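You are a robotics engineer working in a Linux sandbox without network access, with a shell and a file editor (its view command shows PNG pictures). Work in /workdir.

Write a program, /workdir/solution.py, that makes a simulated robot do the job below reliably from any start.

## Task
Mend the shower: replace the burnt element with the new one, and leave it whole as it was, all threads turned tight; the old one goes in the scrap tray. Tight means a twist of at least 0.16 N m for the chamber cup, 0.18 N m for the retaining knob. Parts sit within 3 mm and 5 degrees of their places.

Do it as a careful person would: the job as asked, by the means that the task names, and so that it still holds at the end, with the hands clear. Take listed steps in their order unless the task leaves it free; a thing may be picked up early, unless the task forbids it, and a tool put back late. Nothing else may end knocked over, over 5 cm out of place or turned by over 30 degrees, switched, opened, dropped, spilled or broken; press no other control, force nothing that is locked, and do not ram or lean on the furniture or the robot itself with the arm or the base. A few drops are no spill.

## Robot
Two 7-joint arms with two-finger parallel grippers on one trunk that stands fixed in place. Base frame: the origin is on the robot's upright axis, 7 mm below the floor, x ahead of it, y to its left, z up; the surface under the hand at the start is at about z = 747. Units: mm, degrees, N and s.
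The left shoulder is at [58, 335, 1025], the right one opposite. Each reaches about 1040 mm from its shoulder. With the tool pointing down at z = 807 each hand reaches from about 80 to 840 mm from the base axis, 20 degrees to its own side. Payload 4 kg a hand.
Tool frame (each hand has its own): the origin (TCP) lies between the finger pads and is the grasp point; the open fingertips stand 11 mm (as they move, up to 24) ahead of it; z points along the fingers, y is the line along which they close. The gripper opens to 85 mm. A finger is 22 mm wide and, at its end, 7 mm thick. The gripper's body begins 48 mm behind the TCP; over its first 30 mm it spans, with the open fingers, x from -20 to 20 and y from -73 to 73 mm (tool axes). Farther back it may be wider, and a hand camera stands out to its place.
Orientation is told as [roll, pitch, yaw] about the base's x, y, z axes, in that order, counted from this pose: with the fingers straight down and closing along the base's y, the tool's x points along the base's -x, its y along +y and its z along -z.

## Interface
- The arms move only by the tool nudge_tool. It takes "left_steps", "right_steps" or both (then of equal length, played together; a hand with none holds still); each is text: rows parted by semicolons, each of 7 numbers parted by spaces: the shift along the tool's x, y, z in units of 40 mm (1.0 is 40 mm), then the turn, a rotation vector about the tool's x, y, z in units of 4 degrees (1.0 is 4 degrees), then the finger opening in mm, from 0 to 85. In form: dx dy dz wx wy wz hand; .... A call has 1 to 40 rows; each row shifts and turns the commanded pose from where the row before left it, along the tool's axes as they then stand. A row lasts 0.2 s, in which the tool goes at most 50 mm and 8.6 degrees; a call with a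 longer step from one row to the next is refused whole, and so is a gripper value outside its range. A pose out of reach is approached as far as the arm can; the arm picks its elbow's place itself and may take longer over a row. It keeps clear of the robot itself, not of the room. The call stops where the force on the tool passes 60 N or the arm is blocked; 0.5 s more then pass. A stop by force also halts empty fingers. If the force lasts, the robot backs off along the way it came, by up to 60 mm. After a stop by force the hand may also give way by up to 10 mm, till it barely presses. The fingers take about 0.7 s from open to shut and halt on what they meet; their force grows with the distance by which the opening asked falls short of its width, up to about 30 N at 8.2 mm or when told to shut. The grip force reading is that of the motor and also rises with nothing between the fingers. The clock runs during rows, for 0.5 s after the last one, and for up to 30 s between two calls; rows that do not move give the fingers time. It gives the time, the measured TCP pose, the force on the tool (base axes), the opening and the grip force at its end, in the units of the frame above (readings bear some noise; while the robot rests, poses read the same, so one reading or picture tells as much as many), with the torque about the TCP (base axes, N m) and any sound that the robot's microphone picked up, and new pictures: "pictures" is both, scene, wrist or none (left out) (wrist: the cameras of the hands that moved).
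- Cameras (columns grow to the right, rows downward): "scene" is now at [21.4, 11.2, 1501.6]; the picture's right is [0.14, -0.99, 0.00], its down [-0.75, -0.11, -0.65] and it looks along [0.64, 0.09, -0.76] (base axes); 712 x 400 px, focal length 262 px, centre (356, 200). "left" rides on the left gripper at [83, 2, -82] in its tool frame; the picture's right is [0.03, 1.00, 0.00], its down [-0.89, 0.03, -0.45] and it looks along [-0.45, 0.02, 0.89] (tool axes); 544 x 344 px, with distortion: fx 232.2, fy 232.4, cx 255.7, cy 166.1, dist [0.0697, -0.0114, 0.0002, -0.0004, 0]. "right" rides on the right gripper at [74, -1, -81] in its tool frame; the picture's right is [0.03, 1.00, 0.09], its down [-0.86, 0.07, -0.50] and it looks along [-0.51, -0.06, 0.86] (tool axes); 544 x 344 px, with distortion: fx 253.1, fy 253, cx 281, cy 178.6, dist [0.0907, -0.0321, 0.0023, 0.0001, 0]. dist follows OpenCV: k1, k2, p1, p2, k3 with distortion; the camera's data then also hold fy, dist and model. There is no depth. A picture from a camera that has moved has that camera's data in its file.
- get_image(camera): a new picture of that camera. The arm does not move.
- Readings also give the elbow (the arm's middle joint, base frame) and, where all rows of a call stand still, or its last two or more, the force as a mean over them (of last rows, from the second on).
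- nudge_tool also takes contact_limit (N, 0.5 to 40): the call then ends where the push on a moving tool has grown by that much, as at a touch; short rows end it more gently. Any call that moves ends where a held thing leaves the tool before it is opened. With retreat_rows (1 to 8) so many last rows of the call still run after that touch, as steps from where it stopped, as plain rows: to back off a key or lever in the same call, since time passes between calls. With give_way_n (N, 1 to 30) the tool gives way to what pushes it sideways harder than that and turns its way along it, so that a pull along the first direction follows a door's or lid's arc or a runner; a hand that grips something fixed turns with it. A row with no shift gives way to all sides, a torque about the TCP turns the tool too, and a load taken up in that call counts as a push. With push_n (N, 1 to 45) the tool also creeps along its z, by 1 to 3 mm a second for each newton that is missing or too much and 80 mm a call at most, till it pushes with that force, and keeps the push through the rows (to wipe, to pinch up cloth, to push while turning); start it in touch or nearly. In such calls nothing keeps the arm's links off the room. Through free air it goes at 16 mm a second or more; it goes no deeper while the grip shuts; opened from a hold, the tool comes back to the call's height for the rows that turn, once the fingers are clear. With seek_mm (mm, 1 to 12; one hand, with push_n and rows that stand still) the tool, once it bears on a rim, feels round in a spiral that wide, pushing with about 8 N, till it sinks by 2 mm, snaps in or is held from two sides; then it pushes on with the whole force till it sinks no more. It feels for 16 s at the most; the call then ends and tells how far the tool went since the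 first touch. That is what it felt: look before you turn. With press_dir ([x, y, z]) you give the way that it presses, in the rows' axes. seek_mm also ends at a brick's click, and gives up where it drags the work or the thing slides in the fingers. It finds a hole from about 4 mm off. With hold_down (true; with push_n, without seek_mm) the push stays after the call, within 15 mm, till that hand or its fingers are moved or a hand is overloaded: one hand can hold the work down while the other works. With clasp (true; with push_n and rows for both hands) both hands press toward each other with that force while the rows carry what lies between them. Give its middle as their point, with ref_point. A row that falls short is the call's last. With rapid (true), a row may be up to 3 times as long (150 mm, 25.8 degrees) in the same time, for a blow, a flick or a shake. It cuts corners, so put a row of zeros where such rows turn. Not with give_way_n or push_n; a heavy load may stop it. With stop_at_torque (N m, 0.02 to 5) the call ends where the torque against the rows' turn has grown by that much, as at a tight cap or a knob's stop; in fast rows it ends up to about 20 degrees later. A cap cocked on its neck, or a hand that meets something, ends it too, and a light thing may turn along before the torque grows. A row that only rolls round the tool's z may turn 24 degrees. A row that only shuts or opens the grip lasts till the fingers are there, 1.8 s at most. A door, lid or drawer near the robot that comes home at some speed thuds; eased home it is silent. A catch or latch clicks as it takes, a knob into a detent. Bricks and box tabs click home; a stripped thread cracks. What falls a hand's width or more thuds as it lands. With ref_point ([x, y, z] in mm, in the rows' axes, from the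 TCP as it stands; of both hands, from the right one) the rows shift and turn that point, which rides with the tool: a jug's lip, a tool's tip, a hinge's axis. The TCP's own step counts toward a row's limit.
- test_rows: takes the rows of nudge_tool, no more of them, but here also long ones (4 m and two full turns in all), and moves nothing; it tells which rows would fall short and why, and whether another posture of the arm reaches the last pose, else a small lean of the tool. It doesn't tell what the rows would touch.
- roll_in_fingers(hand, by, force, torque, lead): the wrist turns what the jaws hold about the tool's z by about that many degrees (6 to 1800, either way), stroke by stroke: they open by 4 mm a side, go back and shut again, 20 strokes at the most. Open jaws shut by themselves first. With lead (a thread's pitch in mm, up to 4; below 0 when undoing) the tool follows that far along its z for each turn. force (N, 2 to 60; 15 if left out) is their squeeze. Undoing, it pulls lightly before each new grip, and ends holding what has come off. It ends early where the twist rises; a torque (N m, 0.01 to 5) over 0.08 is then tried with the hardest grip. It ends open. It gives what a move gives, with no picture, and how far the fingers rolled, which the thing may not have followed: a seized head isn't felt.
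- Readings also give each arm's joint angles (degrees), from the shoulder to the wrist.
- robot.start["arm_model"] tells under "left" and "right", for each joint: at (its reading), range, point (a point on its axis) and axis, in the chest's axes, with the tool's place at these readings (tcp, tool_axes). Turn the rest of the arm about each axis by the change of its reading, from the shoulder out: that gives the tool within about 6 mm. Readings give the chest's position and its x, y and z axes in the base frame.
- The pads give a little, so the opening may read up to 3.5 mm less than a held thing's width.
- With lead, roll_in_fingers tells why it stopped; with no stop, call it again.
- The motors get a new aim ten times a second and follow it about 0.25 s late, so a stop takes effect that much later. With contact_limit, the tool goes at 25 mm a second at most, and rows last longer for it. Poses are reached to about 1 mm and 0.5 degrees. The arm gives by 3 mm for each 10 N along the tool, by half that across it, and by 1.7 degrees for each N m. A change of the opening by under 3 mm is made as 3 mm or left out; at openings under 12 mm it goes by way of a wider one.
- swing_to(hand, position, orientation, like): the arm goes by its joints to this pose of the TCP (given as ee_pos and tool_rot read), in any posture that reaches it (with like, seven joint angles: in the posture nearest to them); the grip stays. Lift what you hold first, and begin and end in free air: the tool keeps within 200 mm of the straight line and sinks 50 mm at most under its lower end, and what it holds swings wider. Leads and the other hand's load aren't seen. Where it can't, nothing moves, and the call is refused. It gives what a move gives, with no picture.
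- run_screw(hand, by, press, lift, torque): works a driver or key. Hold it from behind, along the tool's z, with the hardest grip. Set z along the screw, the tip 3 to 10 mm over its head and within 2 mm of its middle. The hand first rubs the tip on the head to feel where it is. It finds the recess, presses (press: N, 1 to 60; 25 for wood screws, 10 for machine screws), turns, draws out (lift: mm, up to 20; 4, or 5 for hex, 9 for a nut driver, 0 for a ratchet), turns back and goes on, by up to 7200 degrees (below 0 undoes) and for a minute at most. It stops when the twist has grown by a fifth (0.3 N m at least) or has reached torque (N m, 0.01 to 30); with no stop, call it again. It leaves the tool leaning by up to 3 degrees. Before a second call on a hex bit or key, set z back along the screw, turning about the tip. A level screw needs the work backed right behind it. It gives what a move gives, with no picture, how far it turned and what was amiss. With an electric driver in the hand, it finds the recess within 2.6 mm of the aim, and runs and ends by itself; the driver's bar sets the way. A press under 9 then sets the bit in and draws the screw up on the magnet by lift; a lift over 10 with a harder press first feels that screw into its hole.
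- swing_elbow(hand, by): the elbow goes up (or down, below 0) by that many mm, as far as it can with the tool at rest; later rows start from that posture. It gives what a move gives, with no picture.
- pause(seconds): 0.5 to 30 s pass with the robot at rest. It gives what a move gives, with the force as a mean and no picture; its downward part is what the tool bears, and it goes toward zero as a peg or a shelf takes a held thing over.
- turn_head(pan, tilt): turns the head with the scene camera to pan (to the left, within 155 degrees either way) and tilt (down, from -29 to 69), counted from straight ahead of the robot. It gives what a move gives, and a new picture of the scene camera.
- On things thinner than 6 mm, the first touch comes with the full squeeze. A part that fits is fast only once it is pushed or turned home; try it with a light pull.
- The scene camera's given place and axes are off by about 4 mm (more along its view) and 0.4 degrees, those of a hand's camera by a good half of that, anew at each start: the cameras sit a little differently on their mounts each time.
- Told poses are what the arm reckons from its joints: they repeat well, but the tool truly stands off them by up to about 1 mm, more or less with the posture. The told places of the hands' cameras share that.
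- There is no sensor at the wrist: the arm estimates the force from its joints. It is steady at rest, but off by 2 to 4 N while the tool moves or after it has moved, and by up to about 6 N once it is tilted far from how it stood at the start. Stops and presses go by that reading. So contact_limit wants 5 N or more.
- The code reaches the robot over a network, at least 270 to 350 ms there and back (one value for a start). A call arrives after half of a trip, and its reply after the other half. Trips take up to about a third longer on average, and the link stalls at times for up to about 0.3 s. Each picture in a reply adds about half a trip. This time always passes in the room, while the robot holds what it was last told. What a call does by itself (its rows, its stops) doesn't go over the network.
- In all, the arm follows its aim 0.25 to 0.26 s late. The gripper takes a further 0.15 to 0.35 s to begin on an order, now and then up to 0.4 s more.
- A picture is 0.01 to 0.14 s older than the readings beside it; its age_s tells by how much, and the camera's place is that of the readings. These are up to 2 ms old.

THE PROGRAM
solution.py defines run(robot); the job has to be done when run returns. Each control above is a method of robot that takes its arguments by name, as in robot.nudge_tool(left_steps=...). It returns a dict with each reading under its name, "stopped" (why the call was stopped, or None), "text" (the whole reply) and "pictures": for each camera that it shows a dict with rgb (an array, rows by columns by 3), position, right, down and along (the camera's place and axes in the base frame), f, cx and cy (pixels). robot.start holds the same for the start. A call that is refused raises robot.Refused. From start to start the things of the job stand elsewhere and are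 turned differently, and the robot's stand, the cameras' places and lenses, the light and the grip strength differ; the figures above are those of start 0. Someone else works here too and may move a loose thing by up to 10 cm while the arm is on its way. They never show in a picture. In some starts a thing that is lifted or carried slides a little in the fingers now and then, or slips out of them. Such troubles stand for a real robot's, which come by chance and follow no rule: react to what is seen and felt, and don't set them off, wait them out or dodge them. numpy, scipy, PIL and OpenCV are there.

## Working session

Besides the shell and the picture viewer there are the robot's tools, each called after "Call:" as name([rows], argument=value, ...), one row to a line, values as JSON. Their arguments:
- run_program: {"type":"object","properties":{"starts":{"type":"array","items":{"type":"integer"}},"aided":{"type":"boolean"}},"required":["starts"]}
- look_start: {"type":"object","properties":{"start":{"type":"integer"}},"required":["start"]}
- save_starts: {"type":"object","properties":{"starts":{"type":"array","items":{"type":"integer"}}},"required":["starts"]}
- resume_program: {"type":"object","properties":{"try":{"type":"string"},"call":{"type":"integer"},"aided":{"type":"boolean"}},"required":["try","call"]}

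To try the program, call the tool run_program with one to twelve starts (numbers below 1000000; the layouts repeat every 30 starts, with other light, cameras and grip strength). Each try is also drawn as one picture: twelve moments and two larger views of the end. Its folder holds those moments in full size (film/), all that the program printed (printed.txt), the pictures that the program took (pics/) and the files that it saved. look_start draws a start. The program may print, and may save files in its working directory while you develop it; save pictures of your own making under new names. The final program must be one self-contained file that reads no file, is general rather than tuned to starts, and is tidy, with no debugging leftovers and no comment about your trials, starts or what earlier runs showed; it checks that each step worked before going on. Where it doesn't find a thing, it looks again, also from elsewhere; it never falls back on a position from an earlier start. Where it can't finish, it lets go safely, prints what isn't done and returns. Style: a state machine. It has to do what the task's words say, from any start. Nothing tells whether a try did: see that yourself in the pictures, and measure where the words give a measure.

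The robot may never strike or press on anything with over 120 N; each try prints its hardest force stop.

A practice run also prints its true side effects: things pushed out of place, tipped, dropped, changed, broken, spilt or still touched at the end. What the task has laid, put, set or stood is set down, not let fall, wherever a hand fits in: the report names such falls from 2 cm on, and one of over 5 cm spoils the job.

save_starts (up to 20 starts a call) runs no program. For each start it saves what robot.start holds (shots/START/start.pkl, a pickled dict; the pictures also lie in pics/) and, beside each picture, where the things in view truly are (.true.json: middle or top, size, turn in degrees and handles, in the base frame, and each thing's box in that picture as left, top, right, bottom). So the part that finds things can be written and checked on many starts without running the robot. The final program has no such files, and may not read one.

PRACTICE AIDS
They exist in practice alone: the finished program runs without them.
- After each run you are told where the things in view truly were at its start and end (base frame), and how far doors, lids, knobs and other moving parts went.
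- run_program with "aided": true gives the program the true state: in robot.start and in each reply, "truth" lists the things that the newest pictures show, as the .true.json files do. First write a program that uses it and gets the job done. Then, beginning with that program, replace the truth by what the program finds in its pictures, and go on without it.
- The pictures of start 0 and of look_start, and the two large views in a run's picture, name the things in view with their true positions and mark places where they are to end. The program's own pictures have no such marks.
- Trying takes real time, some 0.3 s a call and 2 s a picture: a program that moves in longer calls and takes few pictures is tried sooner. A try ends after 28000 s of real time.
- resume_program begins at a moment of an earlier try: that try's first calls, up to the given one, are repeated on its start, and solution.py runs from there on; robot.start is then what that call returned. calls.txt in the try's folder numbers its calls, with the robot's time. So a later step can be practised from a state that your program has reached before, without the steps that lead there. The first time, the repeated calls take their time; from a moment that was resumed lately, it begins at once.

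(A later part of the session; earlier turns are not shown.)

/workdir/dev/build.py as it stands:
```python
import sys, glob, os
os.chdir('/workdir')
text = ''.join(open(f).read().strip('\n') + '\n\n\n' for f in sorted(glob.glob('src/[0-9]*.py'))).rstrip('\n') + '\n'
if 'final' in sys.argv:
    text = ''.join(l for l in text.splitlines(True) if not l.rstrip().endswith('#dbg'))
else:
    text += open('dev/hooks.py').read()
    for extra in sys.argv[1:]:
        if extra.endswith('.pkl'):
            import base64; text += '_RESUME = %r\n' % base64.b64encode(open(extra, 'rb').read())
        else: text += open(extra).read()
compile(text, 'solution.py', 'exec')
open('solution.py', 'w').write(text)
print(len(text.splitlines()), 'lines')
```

```bash
cd /workdir && cat src/70_skills.py
```

```text
# ---------------------------------------------------------------- handling

SNUG = 0.35                 # N m: ends a quick stroke
AIMED, TIGHT = 0.45, 0.34   # N m: the twist aimed at, and the least accepted; the readings are rough
PUSH_HOME = (20, 32, 45)    # N, tried in turn on the element's push fit
SAFE_PULL = 12.0            # N, less than the shower weighs


def opening_for(width, margin):
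    """How wide to open round a thing; less where only a small margin can be kept from its surroundings."""
    return width + min(5 * margin, 20)


class Hand(Arm):
    """An arm with its camera, and what it can do with the parts."""

    def __init__(self, robot, side, bench):
        super().__init__(robot, side, bench)
        self.fix = self.white = None    # the camera's mount error and its colour of white
        self.shower = None              # the shower's foot, as this arm reckons it
        self.scale = 1.0

    # ---- looking and feeling

    def look(self):
        picture = self.robot.get_image(camera=self.side)["pictures"][self.side]
        return View(picture, self.fix, self.pose, self.width, self.white)

    def look_from(self, point, roll=0.0):
        self.travel(self.leant(self.cleared(self.stance(point, roll))))
        if self.opening < WIDE and not self.load:
            self.set_fingers(WIDE)
        return self.look()

    def look_over(self, point, height):
        """A view of the point from above and a little short of it, clear of the fingers."""
        return self.look_from(point + Z * height - unit(level(point - self.shoulder)) * 15)

    def look_round(self, point, rolls):
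        views = [self.look_from(point, rolls[0])]
        for by in np.diff(rolls):
            self.roll(by)
            views.append(self.look())
        return views

    def touch(self, top, force=None):
        """Feel with shut fingers how high a top stands that is expected at this point.

        With a force, it is first pressed down with that.
        """
        above = self.leant(self.stance(top + Z * 40, np.clip(self.roll_of(self.aim), -ROLL, ROLL)))
        tool = Pose(top - above.axis * fingertip(0), above.R)
        self.travel(tool.shifted(Z * 16))
        self.set_fingers(0)
        if not self.feel(tool.shifted(-Z * 14), step=1.5):
            raise Setback("the fingers felt nothing where the top should be")
        if force:
            self.press(force)
            return self.touch(top)
        height = self.pose.out(hand_points(0))[:, 2].min()
        self.go(tool.shifted(Z * 16))
        self.set_fingers(WIDE)
        dbg('touch', 'height-top %.2f' % (height - top[2]))  #dbg
        return height

    def survey(self):
        """Measure the closed shower's place and size, and with them this hand's camera."""
        self.fix = self.white = None
        foot = self.bench.shower
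        views = [self.look_over(foot.out(Z * SHOWER.height), 100)]
        guess = spot(views[0], SHOWER, level_ground(foot.p[2]), foot)
        if not guess:
            raise Setback(f"the {self.side} camera does not show the shower")
        rough = fit(views, SHOWER, Pose(guess.p), 10, 0, reaches=(14, 8, 4, 2)).pose
        eye = views[0].camera.p
        views += self.look_round(rough.out(Z * (SHOWER.height + 55)), (0, 120, -120))
        # one view can't tell a small, near shower from a large, far one; the others decide
        size, rough = max(((k, fit(views, SHOWER.scaled(k), Pose(eye + (rough.p - eye) * k), 2, 0, reaches=(8, 4, 2),
                                   mount=(2.5, 0.3))) for k in np.arange(0.91, 1.1, 0.03)),
                          key=lambda sized: sized[1].support)
        shape = SHOWER.scaled(size)
        settings = dict(tilt=0, size=0.04, mount=(2.5, 0.3), reaches=(10, 5, 3, 2, 2))
        seen = fit(views, shape, rough.pose, (5, 5, 8), **settings)
        if seen.support < 0.6 or seen.holes < 25:
            raise Setback(f"what the {self.side} camera shows is not the closed shower")
        top = seen.pose.out(Z * shape.height * seen.scale)
        top[2] = self.touch(top)
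        found = fit(views, shape, Pose(top - Z * shape.height), (3, 3, 0), **settings)
        self.shower, self.fix, self.scale = found.pose, found.fix, size * found.scale
        for view in views:
            view.camera = view.told @ self.fix
        pixels, paints = cover_pixels(views[1], SHOWER.scaled(self.scale), self.shower)
        self.white = np.percentile(sample(views[1].rgb, pixels[paints == "white"]), 20, axis=0) / 0.86
        dbg('survey', top, 'scale %.3f %.3f D %.1f' % (size * seen.scale, self.scale, self.scale * 124), self.fix.p, self.white, 'sup %.2f' % found.support, truth('retaining knob'), truth('spray plate'))  #dbg
        return views

    def see_shower(self):
        """Find the shower's axis anew. Returns "knob", "plate", "burnt element" or None: what shows on top."""
        side = 1 if self.roll_of(self.aim) > 0 else -1
        views = self.look_round(self.shower.out(Z * (SHOWER.height * self.scale + 50)), (80 * side, -80 * side))
        settings = dict(tilt=0, size=0.005, reaches=(14, 8, 4, 2, 2))
        found = fit(views, BOWL.under(PLATE, PLATE_SEAT).scaled(self.scale), self.shower, 4, **settings)
        covered = found.holes > 25
        if not covered:
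            found = fit(views, OPEN_SHOWER.scaled(self.scale), self.shower, (4, 4, 0.5), **settings)
        dbg('see_shower', found.pose.p - self.shower.p, 'sup %.2f holes %d' % (found.support, found.holes), truth('clamped shower body'))  #dbg
        if found.support < 0.5:
            raise Setback("the shower is not where it was")
        self.shower = self.shower.shifted(level(found.pose.p - self.shower.p))

        def shows(paint, height):
            face = self.shower.out((circle(16) * 8 + Z * height) * self.scale)
            dbg('shows', paint, [sample(view.match(paint), view.project(face)).mean() for view in views])  #dbg
            return np.mean([sample(view.match(paint), view.project(face)) for view in views]) > 0.3

        if covered:
            return "knob" if shows("blue", SHOWER.height) else "plate"
        return "burnt element" if shows("char", ELEMENT_SEAT + BURNT.height) else None

    def measure(self, part, guess):
        """Look closely, from two sides, for the part at about this pose. True if it is there."""
        aimed = guess.out(Z * part.shape.height / 2)
        point = aimed + Z * (part.shape.height / 2 + 50)
        if self.posture(self.stance(point))[3] > 140:
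            return False
        outside = np.clip(wrap(bearing(aimed - self.shoulder) - bearing(aimed - self.shower.p)), -90, 90)
        for spread in (45, 60):
            rolls = sorted((outside - spread, outside + spread), key=lambda roll: abs(roll - self.roll_of(self.aim)))
            views = [self.look_from(point, rolls[0])]
            seen = self.bench.spot(views[0], part, guess, lambda place: length(level(place - aimed)) < 60)
            if not seen:
                continue
            views.append(self.look_from(point, rolls[1]))
            sight = unit(seen.out(Z * part.shape.height / 2) - views[0].camera.p)
            found = max((fit(views, part.shape, seen.shifted(sight * depth), 5, 10, reaches=(8, 5, 3, 2, 2))
                         for depth in (0, -7, 7, -14)), key=lambda found: found.support)
            dbg('   free fit', found.pose.out(Z * part.shape.height / 2), found.pose.axis, 'sup %.2f' % found.support)  #dbg
            found = self.settled(views, part, found)
            alike = np.mean([likeness(view, part.shape, found.pose) for view in views])
            dbg('measure', part.name, found.pose.out(Z * part.shape.height / 2), found.pose.axis, 'sup %.2f holes %d' % (found.support, found.holes), [round(likeness(view, part.shape, found.pose), 2) for view in views], truth(part.name))  #dbg
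            middle = found.pose.out(Z * part.shape.height / 2)
            sunk = any(middle[2] < block.heights(middle, -5) + 3 for block in self.bench.stand)
            if found.support > 0.5 and alike > 0.25 and (found.holes > 20 or not part.shape.sieve) and not sunk:
                part.pose, part.lost = found.pose, False
                if part.name == "knob":
                    part.pose = right_way_round(views, part.shape, part.pose)
                return True
        return False

    def settled(self, views, part, found):
        """The fit again, with the part standing or lying flat, if it nearly does so."""
        axis, middle = found.pose.axis, found.pose.out(Z * part.shape.height / 2)
        flat = np.ptp(self.bench.heights(found.pose.out(part.shape.rims() * [0.3, 0.3, 1]), 0, part)) == 0
        lying = turn(Z * bearing(axis)) @ turn(Y * (90 - part.shape.taper))
        for axes, tilt in [(np.eye(3), 0), (turn(Y * 180), 0)] + [(lying, (10, 0))] * int(flat):
            if angle_between(axis, axes[:, 2]) < (3 if found.holes > 20 else 16):
                rest = Pose(middle - axes[:, 2] * part.shape.height / 2, axes)
                return fit(views, part.shape, rest, 3, tilt, reaches=(5, 3, 2, 2))
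        return found

    # ---- picking and placing

    def reach_round(self, tool, width, margin=6):
        """Come down to the pose with the fingers open round a thing of this width."""
        self.set_fingers(opening_for(width, margin))
        self.travel(tool.shifted(Z * 30))
        if self.feel(tool, step=3.0) and self.pose.p[2] > tool.p[2] + 3:
            raise Setback("something is in the way of the fingers")

    def shut_on(self, part, width):
        self.set_fingers(0)
        dbg('shut', part.name, 'w-width %.1f' % (self.width - width), 'off', self.pose.into(part.middle))  #dbg
        if not -4.5 < self.width - width < 2.5:
            raise Setback(f"the fingers missed the {part.name}")
        closing = self.pose.R[:, 1]
        part.pose = part.pose.shifted(closing * (closing @ (self.pose.p - part.middle)))

    def hold(self, part):
        self.load, self.held, part.mounted = part, self.pose.inverse() @ part.pose, False

    def take(self, part, lean=0.0):
        """Grip an upright part along its axis. Shutting from two sides centres it in the fingers."""
        def grip(roll):
            return self.stance(part.grip_point, roll, -part.pose.axis)

        def cramped(rolls):
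            roomy = all(self.fits(grip(roll), part, part.width, 6) for roll in np.linspace(*rolls, 5))
            return not roomy, rolls[0] == rolls[1], abs(rolls[0] - self.roll_of(self.aim)) + abs(rolls[1])

        pairs = [(roll - by, roll + by) for roll in range(-105, 106, 15) for by in (45, -45, 0)]
        first, second = min(pairs, key=cramped)
        self.reach_round(grip(first), part.width)
        self.shut_on(part, part.width)
        self.set_fingers(part.width + 16)
        self.roll(second - first)
        self.go(grip(second) @ Pose(np.zeros(3), turn(Y * lean)))
        self.shut_on(part, part.width)
        self.hold(part)

    def placings(self, part, tool, axis=Z):
        """Poses on free spots, with its axis so inclined, to which this grip can bring the part; the best first."""
        held = tool.inverse() @ part.pose
        axes = turn_onto(part.pose.axis, axis) @ part.pose.R

        def effort(goal):
            return abs(self.roll_of(goal) - self.roll_of(tool)) + 3 * abs(self.posture(goal)[5] - 65)

        for place in self.bench.free_spots(part, self.shoulder)[:40:4]:
            goals = [part.shape.resting(turn(Z * yaw) @ axes, place) @ held.inverse() for yaw in range(0, 360, 15)]
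            for goal in sorted(filter(self.is_easy, goals), key=effort):
                if self.fits(goal, part, part.width, 10):
                    yield goal @ held

    def fits(self, tool, part, width, margin):
        """Whether the hand has room to open and shut on the part at this pose."""
        return all(self.room(tool, margin, opening, part) > 1.5 for opening in (width, opening_for(width, margin)))

    def put_aside(self):
        """Stand the load on a free spot."""
        pose = next(self.placings(self.load, self.pose), None)
        if not pose:
            raise Setback(f"there is no free spot for the {self.load.name}")
        self.set_down(pose)

    def set_down(self, pose):
        """Lower the load until it rests at about this pose, let go and back off."""
        part = self.load
        tool = self.leant(pose @ self.held.inverse())
        above = tool.shifted(Z * LOAD_CLEARANCE)
        self.travel(self.leant(above))
        dbg_hold(self)  #dbg
        self.go(above)
        if not self.feel(tool.shifted(-Z * 16)) or self.pose.p[2] > tool.p[2] + 18:
            raise Setback(f"the {part.name} did not come to rest where it should")
        dbg('set_down', part.name, 'dz %.1f' % (self.pose.p[2] - tool.p[2]))  #dbg
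        self.let_go()

    def let_go(self):
        self.load = None
        self.set_fingers(self.width + 20)
        self.go(self.aim.shifted(Z * 35), step=15)

    def slanted_grips(self, part, margin):
        """The possible fingertip grips on a part that lies or stands on its head, as (tool pose, width)."""
        axis, height = part.pose.axis, part.shape.height
        lying = axis[2] > -0.7
        across = [turn(axis * by) @ unit(np.cross(Z, axis)) for by in (0, 10, -10)] if lying else circle(12)[:6]

        def round_(ring, share, depth):
            point = part.pose.out(Z * (ring.low + share * (ring.high - ring.low)))
            return [(point, line, 2 * ring.radius, depth * ring.radius) for line in across]

        foot, head = part.shape.rings[0], part.shape.rings[-1]
        if lying:
            lines = round_(part.handle, 0.5, 0.55)
            if height < 60 and abs(axis[2]) < 0.5:
                lines += [(part.middle, axis, height, depth) for depth in (6, 0, -5)]
            lines += round_(foot, 0.5, 0.55) + round_(head, 0.7, 0.35 if head is part.handle else 1.5)
        else:
            lines = round_(foot, 0.5, 0.55) + round_(foot, 0.3, 0.25)
        for point, line, width, depth in lines:
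            for slant, closing in product((45, -35, 35, -45, 0, 20, -20), (line, -line)):
                down = unit(closing * closing[2] - Z)
                axes = np.c_[np.cross(closing, down), closing, down] @ turn(Y * slant)
                tool = Pose(point - axes @ [-3 * np.sign(slant), 0, fingertip(width) - depth], axes)
                fouls_part = width < part.shape.radius and tool.axis @ axis > 0.1
                if not fouls_part and self.is_easy(tool) and self.fits(tool, part, width, margin):
                    yield tool, width

    def ways_to_stand(self, part, margin):
        """Each as (grip, width, the part's pose afterwards)."""
        for tool, width in self.slanted_grips(part, margin):
            if tool.axis @ part.pose.axis < -0.45:
                yield from ((tool, width, pose) for pose in self.placings(part, tool))

    def ways_to_lay(self, part, margin):
        """Like ways_to_stand, but these lay the part down so that a second grip can stand it up."""
        for tool, width in sorted(self.slanted_grips(part, margin), key=lambda grip: round(grip[0].axis[2], 1)):
            lying = level(part.pose.axis if part.pose.axis[2] > -0.7 else -tool.axis)
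            if length(lying) < 0.5:
                continue
            for pose in islice(self.placings(part, tool, unit(lying)), 24):
                laid = copy(part)
                laid.pose = pose
                if next(self.ways_to_stand(laid, 20), None):
                    yield tool, width, pose

    def turn_up(self, part, margins):
        """Stand the part up if it can be gripped for that; else lay it down where it can."""
        for margin in margins:
            for tool, width, pose in chain(self.ways_to_stand(part, margin), self.ways_to_lay(part, margin)):
                dbg('turn_up', margin, 'width %.0f' % width, 'tool axis', tool.axis, 'x', tool.R[:, 0], 'goal', pose.axis, np.round(self.posture(tool)))  #dbg
                self.reach_round(tool, width, margin)
                self.shut_on(part, width)
                self.hold(part)
                self.set_down(pose)
                return
        raise Setback(f"the {part.name} lies where it can't be gripped")

    # ---- work on the shower

    def lean_for(self, point):
        return angle_between(self.leant(self.stance(point)).axis, -Z)

    def lift_off(self, part, lean=0.0):
        """Grip a part that sits on the shower unthreaded, and draw it off."""
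        self.reach_round(self.stance(part.grip_point) @ Pose(np.zeros(3), turn(Y * lean)), part.width)
        self.shut_on(part, part.width)
        self.hold(part)
        self.draw_up(self.cleared(self.aim, 6).p[2] - self.aim.p[2])

    def draw_up(self, by):
        """Pull the load straight up; where it sticks, ease it with a twist and pull again."""
        start = self.aim
        for twist in (0, 15, -15, 0):
            if not self.probe(start.shifted(Z * by).rolled(twist), SAFE_PULL, 3.0):
                return
        self.feel(start.shifted(-Z))
        part, self.load = self.load, None
        part.mounted = True
        raise Setback(f"the {part.name} does not come off the shower with a light pull")

    def roll_back(self, part, height, roll):
        """Let go of a part on its thread, and roll the open fingers back round it for the next stroke."""
        self.set_fingers(part.width + 14)
        self.aim = self.aim.shifted(Z * (self.pose.p[2] - self.aim.p[2]))
        point = level(self.shower.p) + Z * height
        self.play([self.stance(point, rolled) for rolled in np.linspace(self.roll_of(self.aim), roll, 15)])

    def unscrew(self, part):
        """Undo the part stroke by stroke, until a light pull lifts it."""
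        self.reach_round(self.stance(part.grip_point, ROLL), part.width)
        self.shut_on(part, part.width)
        for stroke in range(1, 15):
            self.roll(-2 * ROLL, -1.8, step=15)
            height = self.pose.p[2]
            self.probe(self.aim.shifted(Z * 9), step=1.2)
            dbg('unscrew', 'h %.1f rise %.1f' % (height - part.grip_point[2], self.pose.p[2] - height))  #dbg
            if self.pose.p[2] > height + 6:
                part.pose = part.pose.shifted(Z * (self.pose.p[2] - part.grip_point[2]))
                self.hold(part)
                return
            self.play([self.aim.shifted(Z * (height - self.pose.p[2]))])
            self.roll_back(part, min(height, part.grip_point[2] + 2 + stroke * part.pitch * ROLL / 180), ROLL)
            self.set_fingers(0)
        raise Setback(f"the {part.name} does not come off its thread")

    def take_off(self, part):
        """Take the top part off the shower."""
        part.mount(self.shower)
        if part.pitch:
            self.unscrew(part)
            self.draw_up(BURNT.height * self.scale)
        else:
            self.lift_off(part)

    def over_seat(self):
        return (self.pose @ self.held).p[2] - self.shower.p[2] - self.load.seat

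    def offer(self, roll):
        """Lower the load onto the shower's axis until it has found its way in."""
        part = self.load

        def tool(over):
            foot = self.shower.p + Z * (part.seat + over)
            pose = Pose(foot) @ self.held.inverse()
            return pose.turned(turn(Z * (self.roll_of(pose) - roll)), foot)

        clear = tool(LOAD_CLEARANCE - self.room(tool(0)))
        self.travel(clear)
        dbg_hold(self)  #dbg
        self.go(clear)
        self.feel(tool(-5))
        dbg('offer', part.name, 'over %.1f' % self.over_seat(), 'foot off', level((self.pose @ self.held).p - self.shower.p))  #dbg
        if part.entry < self.over_seat() < part.shape.height + 15:
            self.press(8, seek_mm=5)
            dbg('offer sought', part.name, 'over %.1f' % self.over_seat(), 'foot off', level((self.pose @ self.held).p - self.shower.p))  #dbg
            self.feel(self.aim.shifted(-Z * (self.over_seat() + 5)))
        if self.over_seat() > part.entry:
            self.draw_up(clear.p[2] - self.aim.p[2])
            raise Setback(f"the {part.name} does not find its way in")

    def screw_down(self, part):
        """Run the gripped part down its thread and turn it tight. Returns the twist measured."""
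        gentle, height = self.width - 4, self.pose.p[2]
        strokes = int(part.turns * 180 / ROLL) + 1
        for stroke in range(strokes + 8):
            self.set_fingers(gentle)
            start = self.roll_of(self.aim)
            snug = self.roll(ROLL - start, part.pitch * (ROLL - start) / 360 + 0.6, step=12, stop_at_torque=SNUG)
            dbg('screw', snug, 'z %.1f roll %.0f' % (self.pose.p[2] - part.grip_point[2], self.roll_of(self.pose)), self.torque, self.reading("ft_force"))  #dbg
            height -= part.pitch * (self.roll_of(self.aim) - start) / 360
            self.roll_back(part, max(height, part.grip_point[2] + 1.5), -ROLL)
            dbg_yaw(self)  #dbg
            for _ in range(4 if snug or stroke > strokes else 0):
                twist = self.tighten(part)
                if twist > TIGHT:
                    return twist
                if twist < 0.12:
                    break
        raise Setback(f"the {part.name} does not get tight")

    def tighten(self, part):
        """Turn on in small steps with the hardest grip. Returns the twist: the torque that goes as the fingers open."""
        unloaded = self.torque
        self.set_fingers(0)
        for step in range(40):
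            self.roll(0.7)
            loaded = self.torque
            dbg('twist %.2f (%.2f)' % (loaded - unloaded, unloaded))  #dbg
            if loaded - unloaded > AIMED or (step > 7 and loaded - unloaded < 0.1):
                break
        self.set_fingers(part.width + 14)
        dbg('released %.2f' % (loaded - self.torque))  #dbg
        dbg_yaw(self)  #dbg
        return loaded - self.torque
```

```bash
cd /workdir && cat src/10_head.py src/20_shapes.py src/60_arm.py
```

```text
"""Mend the electric shower: open it, swap the element, close it tight.

Lengths are in mm, angles in degrees, all in the robot's base frame unless noted.
"""
from collections import Counter, namedtuple
from copy import copy
from itertools import chain, islice, product

import cv2
import numpy as np
from scipy.optimize import least_squares
from scipy.spatial.transform import Rotation


class Setback(Exception):
    """A step did not work out. The state machine recovers and tries it again."""


# ---------------------------------------------------------------- geometry

X, Y, Z = np.eye(3)
TOOL_DOWN = np.diag([-1.0, 1.0, -1.0])


def unit(v):
    return v / np.maximum(np.linalg.norm(v, axis=-1, keepdims=True), 1e-9)


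def length(v):
    return float(np.linalg.norm(v))


def level(v):
    """The horizontal part of a vector."""
    return np.asarray(v, float) * [1, 1, 0]


def turn(vector):
    """The rotation matrix of a rotation vector."""
    return Rotation.from_rotvec(np.array(vector, float), degrees=True).as_matrix()


def turn_vector(matrix):
    return Rotation.from_matrix(matrix).as_rotvec(degrees=True)


def angle_between(a, b):
    return float(np.degrees(np.arctan2(length(np.cross(a, b)), a @ b)))


def turn_onto(a, b):
    """The shortest rotation that takes direction a to direction b."""
    about = np.cross(a, b)
    if length(about) < 1e-9:
        about = np.cross(a, X if abs(a[0]) < 0.9 else Y)
    return turn(unit(about) * angle_between(a, b))


def bearing(v):
    return float(np.degrees(np.arctan2(v[1], v[0])))


def heading(degrees):
    return turn(Z * degrees) @ X


def wrap(degrees):
    return (degrees + 180) % 360 - 180


def circle(count):
    """So many points round the unit circle."""
    angles = np.linspace(0, 2 * np.pi, count, endpoint=False)
    return np.c_[np.cos(angles), np.sin(angles), np.zeros(count)]


def grid(*axes):
    """All combinations of the given values, one to a row."""
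    return np.stack(np.meshgrid(*axes), -1).reshape(-1, len(axes)).astype(float)


class Pose:
    """A place p and the axes R of a frame."""

    def __init__(self, p, R=None):
        self.p = np.array(p, float)
        self.R = np.eye(3) if R is None else np.array(R, float)

    @property
    def axis(self):
        return self.R[:, 2]

    def __matmul__(self, other):
        return Pose(self.out(other.p), self.R @ other.R)

    def inverse(self):
        return Pose(-self.p @ self.R, self.R.T)

    def out(self, points):
        return np.asarray(points, float) @ self.R.T + self.p

    def into(self, points):
        return (np.asarray(points, float) - self.p) @ self.R

    def shifted(self, by):
        return Pose(self.p + by, self.R)

    def rolled(self, degrees):
        return Pose(self.p, self.R @ turn(Z * degrees))

    def turned(self, rotation, about):
        return Pose(about + rotation @ (self.p - about), rotation @ self.R)

    def toward(self, other, share):
        return Pose(self.p + (other.p - self.p) * share,
                    self.R @ turn(turn_vector(self.R.T @ other.R) * share))


# ---------------------------------------------------------------- the parts

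Ring = namedtuple("Ring", "radius low high paint")


class Shape:
    """A round part as a stack of cylinders on its z axis, in the proportions of the shower.

    The true size is measured at each start and applied with scaled().
    """

    def __init__(self, rings, sieve=None, scale=1.0):
        self.rings = [Ring(*ring) for ring in rings]
        self.sieve = sieve      # height of the face with the spray holes, if it has one
        self.scale = scale
        self.height = max(ring.high for ring in self.rings)
        widest = max(self.rings)
        self.radius = widest.radius
        self.taper = bearing([widest.low, widest.radius - self.rings[0].radius])    # its slope when lying

    def scaled(self, k):
        rings = [(r * k, low * k, high * k, paint) for r, low, high, paint in self.rings]
        return Shape(rings, self.sieve and self.sieve * k, self.scale * k)

    def under(self, other, at):
        """This shape with another one stacked on it at the given height."""
        rings = [(r, low + at, high + at, paint) for r, low, high, paint in other.rings]
        sieve = other.sieve + at if other.sieve else self.sieve
        return Shape(self.rings + rings, sieve, self.scale)

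    def cast(self, eye, rays):
        """For unit rays from the eye: the first ring hit (-1 for none) and the distance to it."""
        a = np.maximum(rays[:, 0] ** 2 + rays[:, 1] ** 2, 1e-12)
        b = rays[:, :2] @ eye[:2]
        rise = np.where(np.abs(rays[:, 2]) < 1e-9, 1e-9, rays[:, 2])
        first, nearest = np.full(len(rays), -1), np.full(len(rays), np.inf)
        for index, ring in enumerate(self.rings):
            square = b * b - a * (eye[:2] @ eye[:2] - ring.radius ** 2)
            root = np.sqrt(np.maximum(square, 0))
            ends = (np.array([[ring.low], [ring.high]]) - eye[2]) / rise
            enter = np.maximum((-b - root) / a, ends.min(0))
            leave = np.minimum((-b + root) / a, ends.max(0))
            hit = (square > 0) & (enter < leave) & (enter > 0) & (enter < nearest)
            first[hit], nearest[hit] = index, enter[hit]
        return first, nearest

    def rims(self, count=16):
        """Points round the ends of all rings."""
        return np.vstack([circle(count) * ring.radius + Z * z
                          for ring in self.rings for z in (ring.low, ring.high)])

    def resting(self, axes, spot):
        """The pose with these axes in which the part rests with its middle over the spot."""
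        lowest = (self.rims() @ axes.T)[:, 2].min()
        return Pose(spot - level(axes[:, 2]) * self.height / 2 - Z * lowest, axes)


ELEMENT_SEAT, CUP_SEAT, PLATE_SEAT, KNOB_SEAT = 62.3, 62.8, 78.3, 118.3    # over the mat
SIEVE_RADII = np.array([36.0, 45.0, 54.0])

KNOB = Shape([(16, 0, 28, "blue")])
PLATE = Shape([(62, 0, 16, "white"), (28.5, 16, 40, "white")], sieve=16)
CUP = Shape([(24.5, 0, 52, "grey"), (3.8, 52, 79, "grey")])
COVER = CUP.under(PLATE, PLATE_SEAT - CUP_SEAT).under(KNOB, KNOB_SEAT - CUP_SEAT)
NEW = Shape([(11.3, 0, 10.3, "brass"), (9, 10.3, 34.6, "coil"), (14.5, 34.6, 45.4, "cream")])
BURNT = Shape([(11.3, 0, 10.3, "brass"), (10, 10.3, 34.6, "char"), (14.5, 34.6, 45.4, "char")])
BOWL = Shape([(50, 0, 35, "bowl"), (58, 35, 55, "bowl"), (62, 55, 78, "bowl")])
OPEN_SHOWER = BOWL.under(Shape([(62.4, 0, 1.1, "white")]), 77)
SHOWER = BOWL.under(PLATE, PLATE_SEAT).under(KNOB, KNOB_SEAT)

# handle: the ring to grip; seat: the foot's height over the mat; entry: how far over its seat
# the part stands at most once it has found its way in; pitch and turns: those of its thread
Kind = namedtuple("Kind", "shape handle seat entry pitch turns")
KINDS = {
    "burnt element": Kind(BURNT, 2, ELEMENT_SEAT, 4.0, None, 0),
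    "new element": Kind(NEW, 2, ELEMENT_SEAT, 4.0, None, 0),
    "cup": Kind(CUP, 0, CUP_SEAT, 9.0, 3.0, 2.3),
    "plate": Kind(PLATE, 1, PLATE_SEAT, 4.0, None, 0),
    "knob": Kind(KNOB, 0, KNOB_SEAT, 13.0, 1.25, 6.0),
    "cover": Kind(COVER, 4, CUP_SEAT, 9.0, 3.0, 2.3),      # cup, plate and knob in one piece
}


class Part:
    """A part at its measured size, and where it was last seen or put."""

    def __init__(self, name, scale, pose):
        kind = KINDS[name]
        self.name, self.pose = name, pose
        self.shape = kind.shape.scaled(scale)
        self.handle = self.shape.rings[kind.handle]
        self.width = 2 * self.handle.radius
        self.seat = kind.seat * scale
        self.entry, self.pitch, self.turns = kind.entry, kind.pitch, kind.turns
        self.mounted = self.lost = False

    @property
    def middle(self):
        return self.pose.out(Z * self.shape.height / 2)

    @property
    def grip_point(self):
        return self.pose.out(Z * (self.handle.high - 1))

    @property
    def upright(self):
        return self.pose.axis[2] > 0.9

    def mount(self, shower):
        self.pose, self.mounted, self.lost = shower.shifted(Z * self.seat), True, False


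# ---------------------------------------------------------------- moving

WIDE = 85.0             # the gripper's full opening
CLEARANCE = 15.0        # kept from things while travelling
LOAD_CLEARANCE = 25.0   # the same with a load, which may have slid in the fingers
TOUCH = 6.0             # N, the change of force that counts as a touch
ROLL = 150.0            # how far the wrist rolls to either side
EASY_REACH, FULL_REACH = 0.972, 0.99    # shares of the stretched arm's length


def hand_points(opening):
    """Points on the outside of the fingers, gripper, camera and wrist, in the tool's frame."""
    gap, tip = opening / 2, fingertip(opening)
    half = np.vstack([grid([-11, 0, 11], [gap, gap + 7], [tip, tip - 12]),
                      grid([-12, 0, 12], [gap, gap + 14], [tip - 25, tip - 40]),
                      grid([-20, 0, 20], [gap + 5, gap + 28], [tip - 52]),
                      grid([-24, 0, 24], [0, 25, 50, 76], [-45, -80]),
                      grid([-45, 0, 45], [0, 42], [-80, -130, -200, -310]),
                      grid([50, 80, 108], [0, 25, 48], [-62, -115])])
    return np.vstack([half, half * [1, -1, 1]])


class Arm:
    """One arm: its reach, and its moves over the bench."""

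    def __init__(self, robot, side, bench):
        self.robot, self.side, self.bench = robot, side, bench
        self.mirror = 1 if side == "left" else -1
        model = robot.start["arm_model"][side]
        chest = Pose(robot.start["chest position"], np.transpose(robot.start["chest axes"]))
        joints = chest.out(model["point"])
        self.shoulder = level(joints[0]) + Z * joints[1, 2]
        self.upper, self.fore = length(joints[3] - joints[1]), length(joints[5] - joints[3])
        self.hand = length(chest.out(model["tcp"]) - joints[5])
        self.home = self.stance(self.shoulder + [360, 90 * self.mirror, 5])
        self.reply = robot.start
        self.aim = self.pose            # the commanded pose
        self.opening = WIDE             # the commanded opening
        self.load = self.held = None    # the loose part in the fingers, and its pose in the tool
        self.heard = ""

    def reading(self, name):
        return np.array(self.reply[f"{self.side}_{name}"], float)

    @property
    def pose(self):
        axes = Rotation.from_euler("xyz", self.reading("tool_rot"), degrees=True).as_matrix()
        return Pose(self.reading("ee_pos"), axes @ TOOL_DOWN)

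    @property
    def width(self):
        return float(self.reading("gripper_width"))

    @property
    def torque(self):
        """The torque on the tool about the vertical, in N m."""
        return float(self.reading("ft_torque")[2])

    @property
    def miss(self):
        """How far the tool is from its commanded pose, in mm or degrees."""
        off = self.aim.inverse() @ self.pose
        return max(length(off.p), length(turn_vector(off.R)))

    @property
    def snapped(self):
        """Whether a push fit was last heard to snap in rather than to pop out."""
        return self.heard.rfind("snap") > self.heard.rfind("pop")

    # ---- poses

    def stance(self, point, roll=0.0, axis=-Z):
        """The tool at the point, pointing along the axis; unrolled, its camera is on the far side."""
        upright = turn(Z * (bearing(point - self.shoulder) + 180)) @ TOOL_DOWN
        return Pose(point, turn_onto(-Z, axis) @ upright).rolled(roll)

    def roll_of(self, pose):
        return bearing(self.stance(pose.p, 0, pose.axis).R.T @ pose.R[:, 0])

    def to_wrist(self, pose):
        return pose.p - pose.axis * self.hand - self.shoulder

    def leant(self, pose, reach=EASY_REACH):
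        """The pose, leant outward as little as brings it within reach."""
        about = np.cross(unit(level(pose.p - self.shoulder)), Z)
        for _ in range(120):
            if length(self.to_wrist(pose)) < reach * (self.upper + self.fore):
                break
            pose = pose.turned(turn(about * 0.5), pose.p)
        return pose

    def posture(self, pose):
        """The joint angles that reach the pose with the elbow up."""
        reach = self.to_wrist(pose)
        cosine = (reach @ reach - self.upper ** 2 - self.fore ** 2) / (2 * self.upper * self.fore)
        elbow = np.degrees(np.arccos(np.clip(cosine, -1, 1)))
        lift = angle_between(Z, reach) - bearing(X * self.upper + heading(elbow) * self.fore)
        forearm = turn(Z * bearing(reach)) @ turn(Y * (lift + elbow))
        twist, bend, roll = Rotation.from_matrix(forearm.T @ pose.R).as_euler("ZYZ", degrees=True)
        return [-self.mirror * bearing(reach), lift, 0.0, float(elbow),
                self.mirror * float(twist), float(bend), self.mirror * wrap(float(roll) + 180)]

    def is_easy(self, pose):
        """Whether the arm gets to the pose well clear of its joints' ends and dead points."""
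        _, _, _, elbow, twist, bend, roll = self.posture(pose)
        return (18 < elbow < 138 and abs(twist) < 100 and 20 < bend < 110 and abs(roll) < ROLL + 5
                and abs(self.roll_of(pose)) < 170 and abs(roll * self.mirror - self.roll_of(pose)) < 90)

    def room(self, pose, margin=CLEARANCE, opening=None, without=None):
        """How far the hand and its load could sink from the pose before they meet something."""
        points = hand_points(self.width if opening is None else opening)
        if self.load and self.load is not without:
            points = np.vstack([points, self.held.out(self.load.shape.rims()), self.held.p])
        points = pose.out(points)
        return float((points[:, 2] - self.bench.heights(points, margin, without or self.load)).min())

    def cleared(self, pose, clearance=CLEARANCE):
        return pose.shifted(Z * max(clearance - self.room(pose), 0))

    # ---- moves

    def note(self, reply):
        """Take in a reply, and return why it stopped. A load that has left the fingers is a setback."""
        self.reply = reply
        self.heard += str(reply.get("heard") or "")
        stopped = reply["stopped"] or ("out of reach" if "out of reach" in reply["text"] else None)
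        if stopped:
            self.aim = self.pose
        if self.load:
            part, part.pose = self.load, self.pose @ self.held
            if self.width < 12 or "left the" in (stopped or ""):
                self.load, part.lost = None, True
                raise Setback(f"the {part.name} slipped out of the fingers")
        return stopped

    def play(self, poses, **options):
        """Run one row to each pose. Returns why the move was stopped, or None."""
        for first in range(0, len(poses), 40):
            rows, last = [], self.aim
            for pose in poses[first:first + 40]:
                step, last = last.inverse() @ pose, pose
                numbers = [*step.p / 40, *turn_vector(step.R) / 4, self.opening]
                rows.append(" ".join(f"{number:.5f}" for number in numbers))
            reply = self.robot.nudge_tool(**{f"{self.side}_steps": "; ".join(rows)}, **options)
            self.aim = last
            stopped = self.note(reply)
            if stopped:
                return stopped
        return None

    def line(self, targets, step):
        """Poses along straight lines through the targets, a row apart."""
        poses, start = [], self.aim
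        for target in targets:
            count = 1 + int(max(length(target.p - start.p) / step,
                                length(turn_vector(start.R.T @ target.R)) / 7.5))
            poses += [self.leant(start.toward(target, (k + 1) / count), FULL_REACH) for k in range(count)]
            start = poses[-1]
        return poses

    def go(self, *targets, step=35.0):
        """Move through free air. After a push the commanded pose has crept away, and it takes a second go."""
        for _ in range(3):
            stopped = self.play(self.line(targets, step))
            if stopped:
                raise Setback(f"the {self.side} arm was stopped: {stopped}")
            if self.miss > 3:
                self.play([self.aim])
            dbg('   track', self.pose.p - self.aim.p, turn_vector(self.pose.R @ self.aim.R.T))  #dbg
            if self.miss <= 3:
                self.aim = self.aim.toward(self.pose, 0.2)      # works off a lasting offset, move by move
                return
            self.aim, targets = self.pose, targets[-1:]
        raise Setback(f"the {self.side} arm fell short of its aim")

    def probe(self, target, limit=TOUCH, step=2.0):
        """Move toward the target until something resists. True if something did."""
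        start, way = self.aim, target.p - self.aim.p
        if not self.play(self.line([target], step), contact_limit=limit):
            return self.miss > 3
        share = (self.pose.p - start.p) @ way / max(way @ way, 1.0)
        self.aim = self.leant(start.toward(target, share), FULL_REACH)
        return True

    def feel(self, target, step=2.0):
        """Like probe; but as the force is only estimated, a touch counts once it is felt twice in one place."""
        touched = None
        while self.probe(target, step=step):
            if touched is not None and length(self.pose.p - touched) < 2.5:
                return True
            touched = self.pose.p
        return False

    def roll(self, degrees, feed=0.0, step=22.0, **options):
        """Roll about the tool's axis while feeding along it. True if the roll was stopped."""
        shares = np.linspace(0, 1, 2 + int(abs(degrees) / step))[1:]
        poses = [self.aim.shifted(self.aim.axis * feed * k).rolled(degrees * k) for k in shares]
        return bool(self.play(poses, **options))

    def press(self, force, **options):
        """Push straight down with this force, starting in touch."""
        self.play([self.aim] * 8, push_n=force, press_dir=(-Z @ self.aim.R).tolist(), **options)
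        self.aim = self.pose

    def set_fingers(self, opening):
        self.opening = float(np.clip(opening, 0, WIDE))
        self.play([self.aim])

    def travel(self, target):
        """Go to the target over the top of everything on the bench."""
        start = self.aim
        ends = np.array([[*pose.p, *pose.axis, self.roll_of(pose)] for pose in (start, target)])
        turning = np.hypot(ends[1, 6] - ends[0, 6], angle_between(start.axis, target.axis))
        count = 2 + int(max(length(target.p - start.p) / 34, turning / 6.5))
        way = [self.stance(row[:3], row[6], unit(row[3:6])) for row in np.linspace(*ends, count)]
        lowest = max(pose.p[2] - self.room(pose) for pose in way) + (LOAD_CLEARANCE if self.load else CLEARANCE)
        self.go(*[pose.shifted(Z * max(lowest - pose.p[2], 0)) for pose in way], target)

    def swing_home(self):
        """Go home by the joints, well above the bench. That also restores the arm's elbow-up posture."""
        below = self.home.p[2] - self.pose.p[2]
        if below > 30:
            self.go(self.aim.shifted(Z * below))
        angles = Rotation.from_matrix(self.home.R @ TOOL_DOWN).as_euler("xyz", degrees=True)
        self.note(self.robot.swing_to(hand=self.side, position=self.home.p.tolist(),
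                                      orientation=angles.tolist(), like=self.posture(self.home)))
        self.aim = self.home

    @property
    def at_home(self):
        return length(self.pose.p - self.home.p) < 10

    def go_home(self):
        if not self.at_home:
            self.travel(self.home)
```

```bash
cd /workdir && python3 dev/build.py dev/x_drop.py && tail -30 solution.py | head -12
```

```text
1801 lines
    job.__dict__.update(d)
    return getattr(job, name)

def dbg_hold(h):
    h.look(); dbg('hold', h.load.name, truth_in(h, h.load))
#    dbg('pull', np.array(F), h.heard)

def dbg_yaw(h):
    h.look(); dbg('yaws', [(_S['truth'].get(n) or {}).get('yaw') for n in ('retaining knob', 'spray plate', 'chamber cup', 'clamped shower body')], [(_S['truth'].get(n) or {}).get('foot_top_z') for n in ('retaining knob', 'chamber cup')])

_play = Arm.play
_D = dict(rng=None, n=0)
```

Call:
run_program(starts=[140,141,142,143,144,145,146,147,149,161], aided=true)

```text
start 140: the program ran to its end; ended at 1222 s after 481 calls; force stops 0; side effects: none; picture: runs/032_start140/film.png
truly, at the start (base frame, mm): spray plate middle [674.0, -29.0, 841.0], turned -84.0 degrees; new element middle [678.0, -184.0, 759.0], turned -120.0 degrees; retaining knob middle [674.0, -29.0, 874.0], turned -84.0 degrees; scrap tray top [759.0, 188.0, 750.0], turned 93.0 degrees; clamped shower body middle [694.0, -27.0, 783.0], turned -84.0 degrees
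truly, at the end (base frame, mm): spray plate middle [675.0, -29.0, 841.0], turned -88.0 degrees; new element middle [674.0, -29.0, 828.0], turned -49.0 degrees; chamber cup middle [674.0, -29.0, 844.0], turned -52.0 degrees; retaining knob middle [674.0, -29.0, 874.0], turned 43.0 degrees; burnt element middle [762.0, 188.0, 772.0], turned 140.0 degrees; scrap tray top [760.0, 188.0, 750.0], turned 93.0 degrees
stand_new_element: the new element slipped out of the fingers
stand_new_element: something is in the way of the fingers
stand_new_element: the new element slipped out of the fingers
open_shower: the cup slipped out of the fingers
The cup took a twist of 0.82 N m.
The knob took a twist of 0.45 N m.
The shower is mended.
t=1222 calls=481

start 141: the program ran to its end; ended at 1506 s after 591 calls; force stops 0; side effects: none; picture: runs/032_start141/film.png
truly, at the start (base frame, mm): spray plate middle [619.0, -33.0, 851.0], turned -109.0 degrees; new element middle [650.0, -279.0, 765.0], turned 64.0 degrees; retaining knob middle [619.0, -33.0, 886.0], turned -109.0 degrees; scrap tray top [718.0, 165.0, 754.0], turned -132.0 degrees; clamped shower body middle [640.0, -40.0, 791.0], turned -109.0 degrees; scrap tray middle [718.0, 165.0, 761.0], turned -132.0 degrees
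truly, at the end (base frame, mm): spray plate middle [620.0, -34.0, 851.0], turned -132.0 degrees; retaining knob middle [619.0, -34.0, 886.0], turned 140.0 degrees; burnt element middle [718.0, 164.0, 778.0], turned -8.0 degrees; scrap tray top [718.0, 165.0, 754.0], turned -132.0 degrees
open_shower: the plate slipped out of the fingers
scrap_burnt_element: the burnt element slipped out of the fingers
scrap_burnt_element: the fingers missed the burnt element
scrap_burnt_element: the fingers missed the burnt element
scrap_burnt_element: the burnt element slipped out of the fingers
scrap_burnt_element: the burnt element slipped out of the fingers
close_shower: the cup does not come off the shower with a light pull
The cup took a twist of 0.66 N m.
The knob took a twist of 0.56 N m.
The shower is mended.
t=1506 calls=591

start 142: the program ran to its end; ended at 697 s after 303 calls; force stops 0; side effects: shower burnt was dropped, not set down; picture: runs/032_start142/film.png
truly, at the start (base frame, mm): spray plate middle [628.0, 106.0, 845.0], turned -83.0 degrees; new element middle [682.0, -57.0, 756.0], turned -137.0 degrees; retaining knob middle [628.0, 106.0, 880.0], turned -83.0 degrees; scrap tray top [724.0, 328.0, 746.0], turned -168.0 degrees
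truly, at the end (base frame, mm): spray plate middle [628.0, 106.0, 845.0], turned -9.0 degrees; retaining knob middle [628.0, 106.0, 880.0], turned -13.0 degrees; burnt element middle [712.0, 327.0, 770.0], turned -111.0 degrees; scrap tray top [724.0, 328.0, 746.0], turned -168.0 degrees; scrap tray middle [724.0, 328.0, 753.0], turned -168.0 degrees
scrap_burnt_element: the burnt element slipped out of the fingers
fit_new_element: the new element slipped out of the fingers
The cover took a twist of 0.41 N m.
The shower is mended.
t=697 calls=303

start 143: the program ran to its end; ended at 583 s after 228 calls; force stops 0; side effects: none; picture: runs/032_start143/film.png
truly, at the start (base frame, mm): spray plate middle [652.0, 55.0, 857.0], turned -85.0 degrees; new element middle [628.0, -213.0, 769.0], turned 158.0 degrees; retaining knob middle [652.0, 55.0, 892.0], turned -85.0 degrees; scrap tray top [759.0, 272.0, 759.0], turned 178.0 degrees; clamped shower body middle [674.0, 57.0, 796.0], turned -85.0 degrees
truly, at the end (base frame, mm): spray plate middle [652.0, 55.0, 857.0], turned -169.0 degrees; retaining knob middle [652.0, 55.0, 892.0], turned -174.0 degrees; burnt element middle [758.0, 271.0, 783.0], turned 125.0 degrees; scrap tray top [759.0, 272.0, 759.0], turned 178.0 degrees
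stand_new_element: the new element slipped out of the fingers
scrap_burnt_element: the burnt element slipped out of the fingers
The cover took a twist of 0.40 N m.
The shower is mended.
t=583 calls=228

start 144: the program ran to its end; ended at 667 s after 285 calls; force stops 0; side effects: none; picture: runs/032_start144/film.png
truly, at the start (base frame, mm): spray plate middle [651.0, 45.0, 852.0], turned -109.0 degrees; new element middle [632.0, -214.0, 765.0], turned 34.0 degrees; retaining knob middle [651.0, 45.0, 887.0], turned -109.0 degrees; scrap tray top [777.0, 255.0, 755.0], turned -93.0 degrees; clamped shower body middle [672.0, 38.0, 791.0], turned -109.0 degrees
truly, at the end (base frame, mm): spray plate middle [651.0, 45.0, 852.0], turned -49.0 degrees; retaining knob middle [651.0, 45.0, 887.0], turned -50.0 degrees; burnt element middle [779.0, 254.0, 778.0], turned 134.0 degrees; scrap tray top [778.0, 255.0, 755.0], turned -93.0 degrees
stand_new_element: the new element slipped out of the fingers
open_shower: the knob slipped out of the fingers
clear_away: the knob slipped out of the fingers
clear_away: the knob slipped out of the fingers
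The cover took a twist of 0.42 N m.
The shower is mended.
t=667 calls=285

start 145: the program ran to its end; ended at 1202 s after 506 calls; force stops 0; side effects: none; picture: runs/032_start145/film.png
truly, at the start (base frame, mm): spray plate middle [642.0, -38.0, 844.0], turned -84.0 degrees; new element middle [653.0, -187.0, 761.0], turned -96.0 degrees; retaining knob middle [642.0, -38.0, 877.0], turned -84.0 degrees; scrap tray top [792.0, 215.0, 752.0], turned -3.0 degrees
truly, at the end (base frame, mm): spray plate middle [642.0, -37.0, 844.0], turned -85.0 degrees; new element middle [642.0, -38.0, 831.0], turned -99.0 degrees; chamber cup middle [642.0, -38.0, 847.0], turned -98.0 degrees; retaining knob middle [642.0, -38.0, 877.0], turned 32.0 degrees; burnt element middle [796.0, 215.0, 775.0], turned -26.0 degrees; scrap tray top [792.0, 215.0, 752.0], turned -3.0 degrees
open_shower: the knob slipped out of the fingers
open_shower: the plate slipped out of the fingers
open_shower: the cup slipped out of the fingers
The cup took a twist of 0.44 N m.
The knob took a twist of 0.47 N m.
The shower is mended.
t=1202 calls=506

start 146: the program ran to its end; ended at 826 s after 364 calls; force stops 0; side effects: none; picture: runs/032_start146/film.png
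truly, at the start (base frame, mm): spray plate middle [581.0, 13.0, 848.0], turned -101.0 degrees; new element middle [589.0, -103.0, 759.0], turned -101.0 degrees; retaining knob middle [581.0, 13.0, 883.0], turned -101.0 degrees; scrap tray top [711.0, 226.0, 749.0], turned -107.0 degrees; scrap tray middle [711.0, 226.0, 755.0], turned -107.0 degrees; clamped shower body middle [602.0, 9.0, 786.0], turned -101.0 degrees
truly, at the end (base frame, mm): spray plate middle [399.0, -117.0, 777.0], turned 167.0 degrees; new element middle [581.0, -166.0, 769.0], turned -104.0 degrees; chamber cup middle [401.0, -115.0, 775.0], turned 167.0 degrees; retaining knob middle [418.0, -99.0, 754.0], turned 167.0 degrees; burnt element middle [581.0, 13.0, 834.0], turned -101.0 degrees; scrap tray top [711.0, 226.0, 749.0], turned -107.0 degrees; scrap tray middle [711.0, 226.0, 755.0], turned -107.0 degrees
open_shower: the cover slipped out of the fingers
clear_away: the cover is nowhere to be seen
clear_away: the cover is nowhere to be seen
clear_away: the cover is nowhere to be seen
clear_away: the cover is nowhere to be seen
clear_away: the cover is nowhere to be seen
clear_away: the cover is nowhere to be seen
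clear_away: the cover is nowhere to be seen
clear_away: the cover is nowhere to be seen
Not done: take the burnt element out and put it in the scrap tray; fit the new element; leave the shower closed and tight
t=826 calls=364

start 147: the program ran to its end; ended at 604 s after 230 calls; force stops 0; side effects: shower burnt was dropped, not set down; picture: runs/032_start147/film.png
truly, at the start (base frame, mm): spray plate middle [624.0, -46.0, 859.0], turned -89.0 degrees; new element middle [689.0, -198.0, 769.0], turned -42.0 degrees; retaining knob middle [624.0, -46.0, 894.0], turned -89.0 degrees; scrap tray top [748.0, 162.0, 759.0], turned 87.0 degrees; clamped shower body middle [646.0, -45.0, 796.0], turned -89.0 degrees
truly, at the end (base frame, mm): spray plate middle [385.0, 94.0, 781.0], turned 121.0 degrees; new element middle [603.0, -226.0, 780.0], turned -105.0 degrees; retaining knob middle [385.0, 94.0, 817.0], turned 122.0 degrees; burnt element middle [756.0, 5.0, 770.0], turned 163.0 degrees; scrap tray top [748.0, 162.0, 759.0], turned 87.0 degrees
scrap_burnt_element: the burnt element slipped out of the fingers
scrap_burnt_element: the burnt element lies where it can't be gripped
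scrap_burnt_element: the burnt element lies where it can't be gripped
scrap_burnt_element: the burnt element lies where it can't be gripped
scrap_burnt_element: the burnt element lies where it can't be gripped
scrap_burnt_element: the burnt element lies where it can't be gripped
scrap_burnt_element: the burnt element lies where it can't be gripped
scrap_burnt_element: the burnt element lies where it can't be gripped
Not done: take the burnt element out and put it in the scrap tray; fit the new element; leave the shower closed and tight
t=604 calls=230

start 149: the program ran to its end; ended at 688 s after 268 calls; force stops 0; side effects: none; picture: runs/032_start149/film.png
truly, at the start (base frame, mm): spray plate middle [598.0, -96.0, 842.0], turned -98.0 degrees; new element middle [526.0, -284.0, 759.0], turned 128.0 degrees; retaining knob middle [598.0, -96.0, 876.0], turned -98.0 degrees; scrap tray top [731.0, 89.0, 750.0], turned 112.0 degrees
truly, at the end (base frame, mm): spray plate middle [418.0, 84.0, 754.0], turned -60.0 degrees; new element middle [598.0, -275.0, 768.0], turned -83.0 degrees; chamber cup middle [590.0, 74.0, 784.0], turned 34.0 degrees; retaining knob middle [619.0, -356.0, 759.0], turned 45.0 degrees; burnt element middle [580.0, -47.0, 825.0], turned -63.0 degrees; scrap tray top [731.0, 89.0, 750.0], turned 112.0 degrees
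open_shower: the cup slipped out of the fingers
clear_away: the right arm fell short of its aim
freeing the right hand: the right arm fell short of its aim
open_shower: the shower is not where it was
open_shower: the shower is not where it was
open_shower: the shower is not where it was
open_shower: the shower is not where it was
open_shower: the shower is not where it was
open_shower: the shower is not where it was
open_shower: the shower is not where it was
open_shower: the shower is not where it was
Not done: take the burnt element out and put it in the scrap tray; fit the new element; leave the shower closed and tight
t=688 calls=268

start 161: the program ran to its end; ended at 857 s after 376 calls; force stops 0; side effects: none; picture: runs/032_start161/film.png
truly, at the start (base frame, mm): spray plate middle [656.0, -22.0, 846.0], turned -83.0 degrees; new element middle [664.0, -204.0, 762.0], turned -154.0 degrees; retaining knob middle [656.0, -22.0, 879.0], turned -83.0 degrees; scrap tray top [788.0, 213.0, 752.0], turned 95.0 degrees; clamped shower body middle [677.0, -19.0, 787.0], turned -83.0 degrees
truly, at the end (base frame, mm): spray plate middle [500.0, 193.0, 778.0], turned -152.0 degrees; new element middle [598.0, -204.0, 771.0], turned 118.0 degrees; chamber cup middle [502.0, 191.0, 776.0], turned -152.0 degrees; retaining knob middle [522.0, 180.0, 756.0], turned -153.0 degrees; burnt element middle [656.0, -22.0, 833.0], turned -83.0 degrees; scrap tray top [788.0, 213.0, 752.0], turned 95.0 degrees
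open_shower: the cover slipped out of the fingers
clear_away: the cover is nowhere to be seen
clear_away: the cover is nowhere to be seen
clear_away: the cover is nowhere to be seen
clear_away: the cover is nowhere to be seen
clear_away: the cover is nowhere to be seen
clear_away: the cover is nowhere to be seen
clear_away: the cover is nowhere to be seen
clear_away: the cover is nowhere to be seen
Not done: take the burnt element out and put it in the scrap tray; fit the new element; leave the shower closed and tight
t=857 calls=376
```

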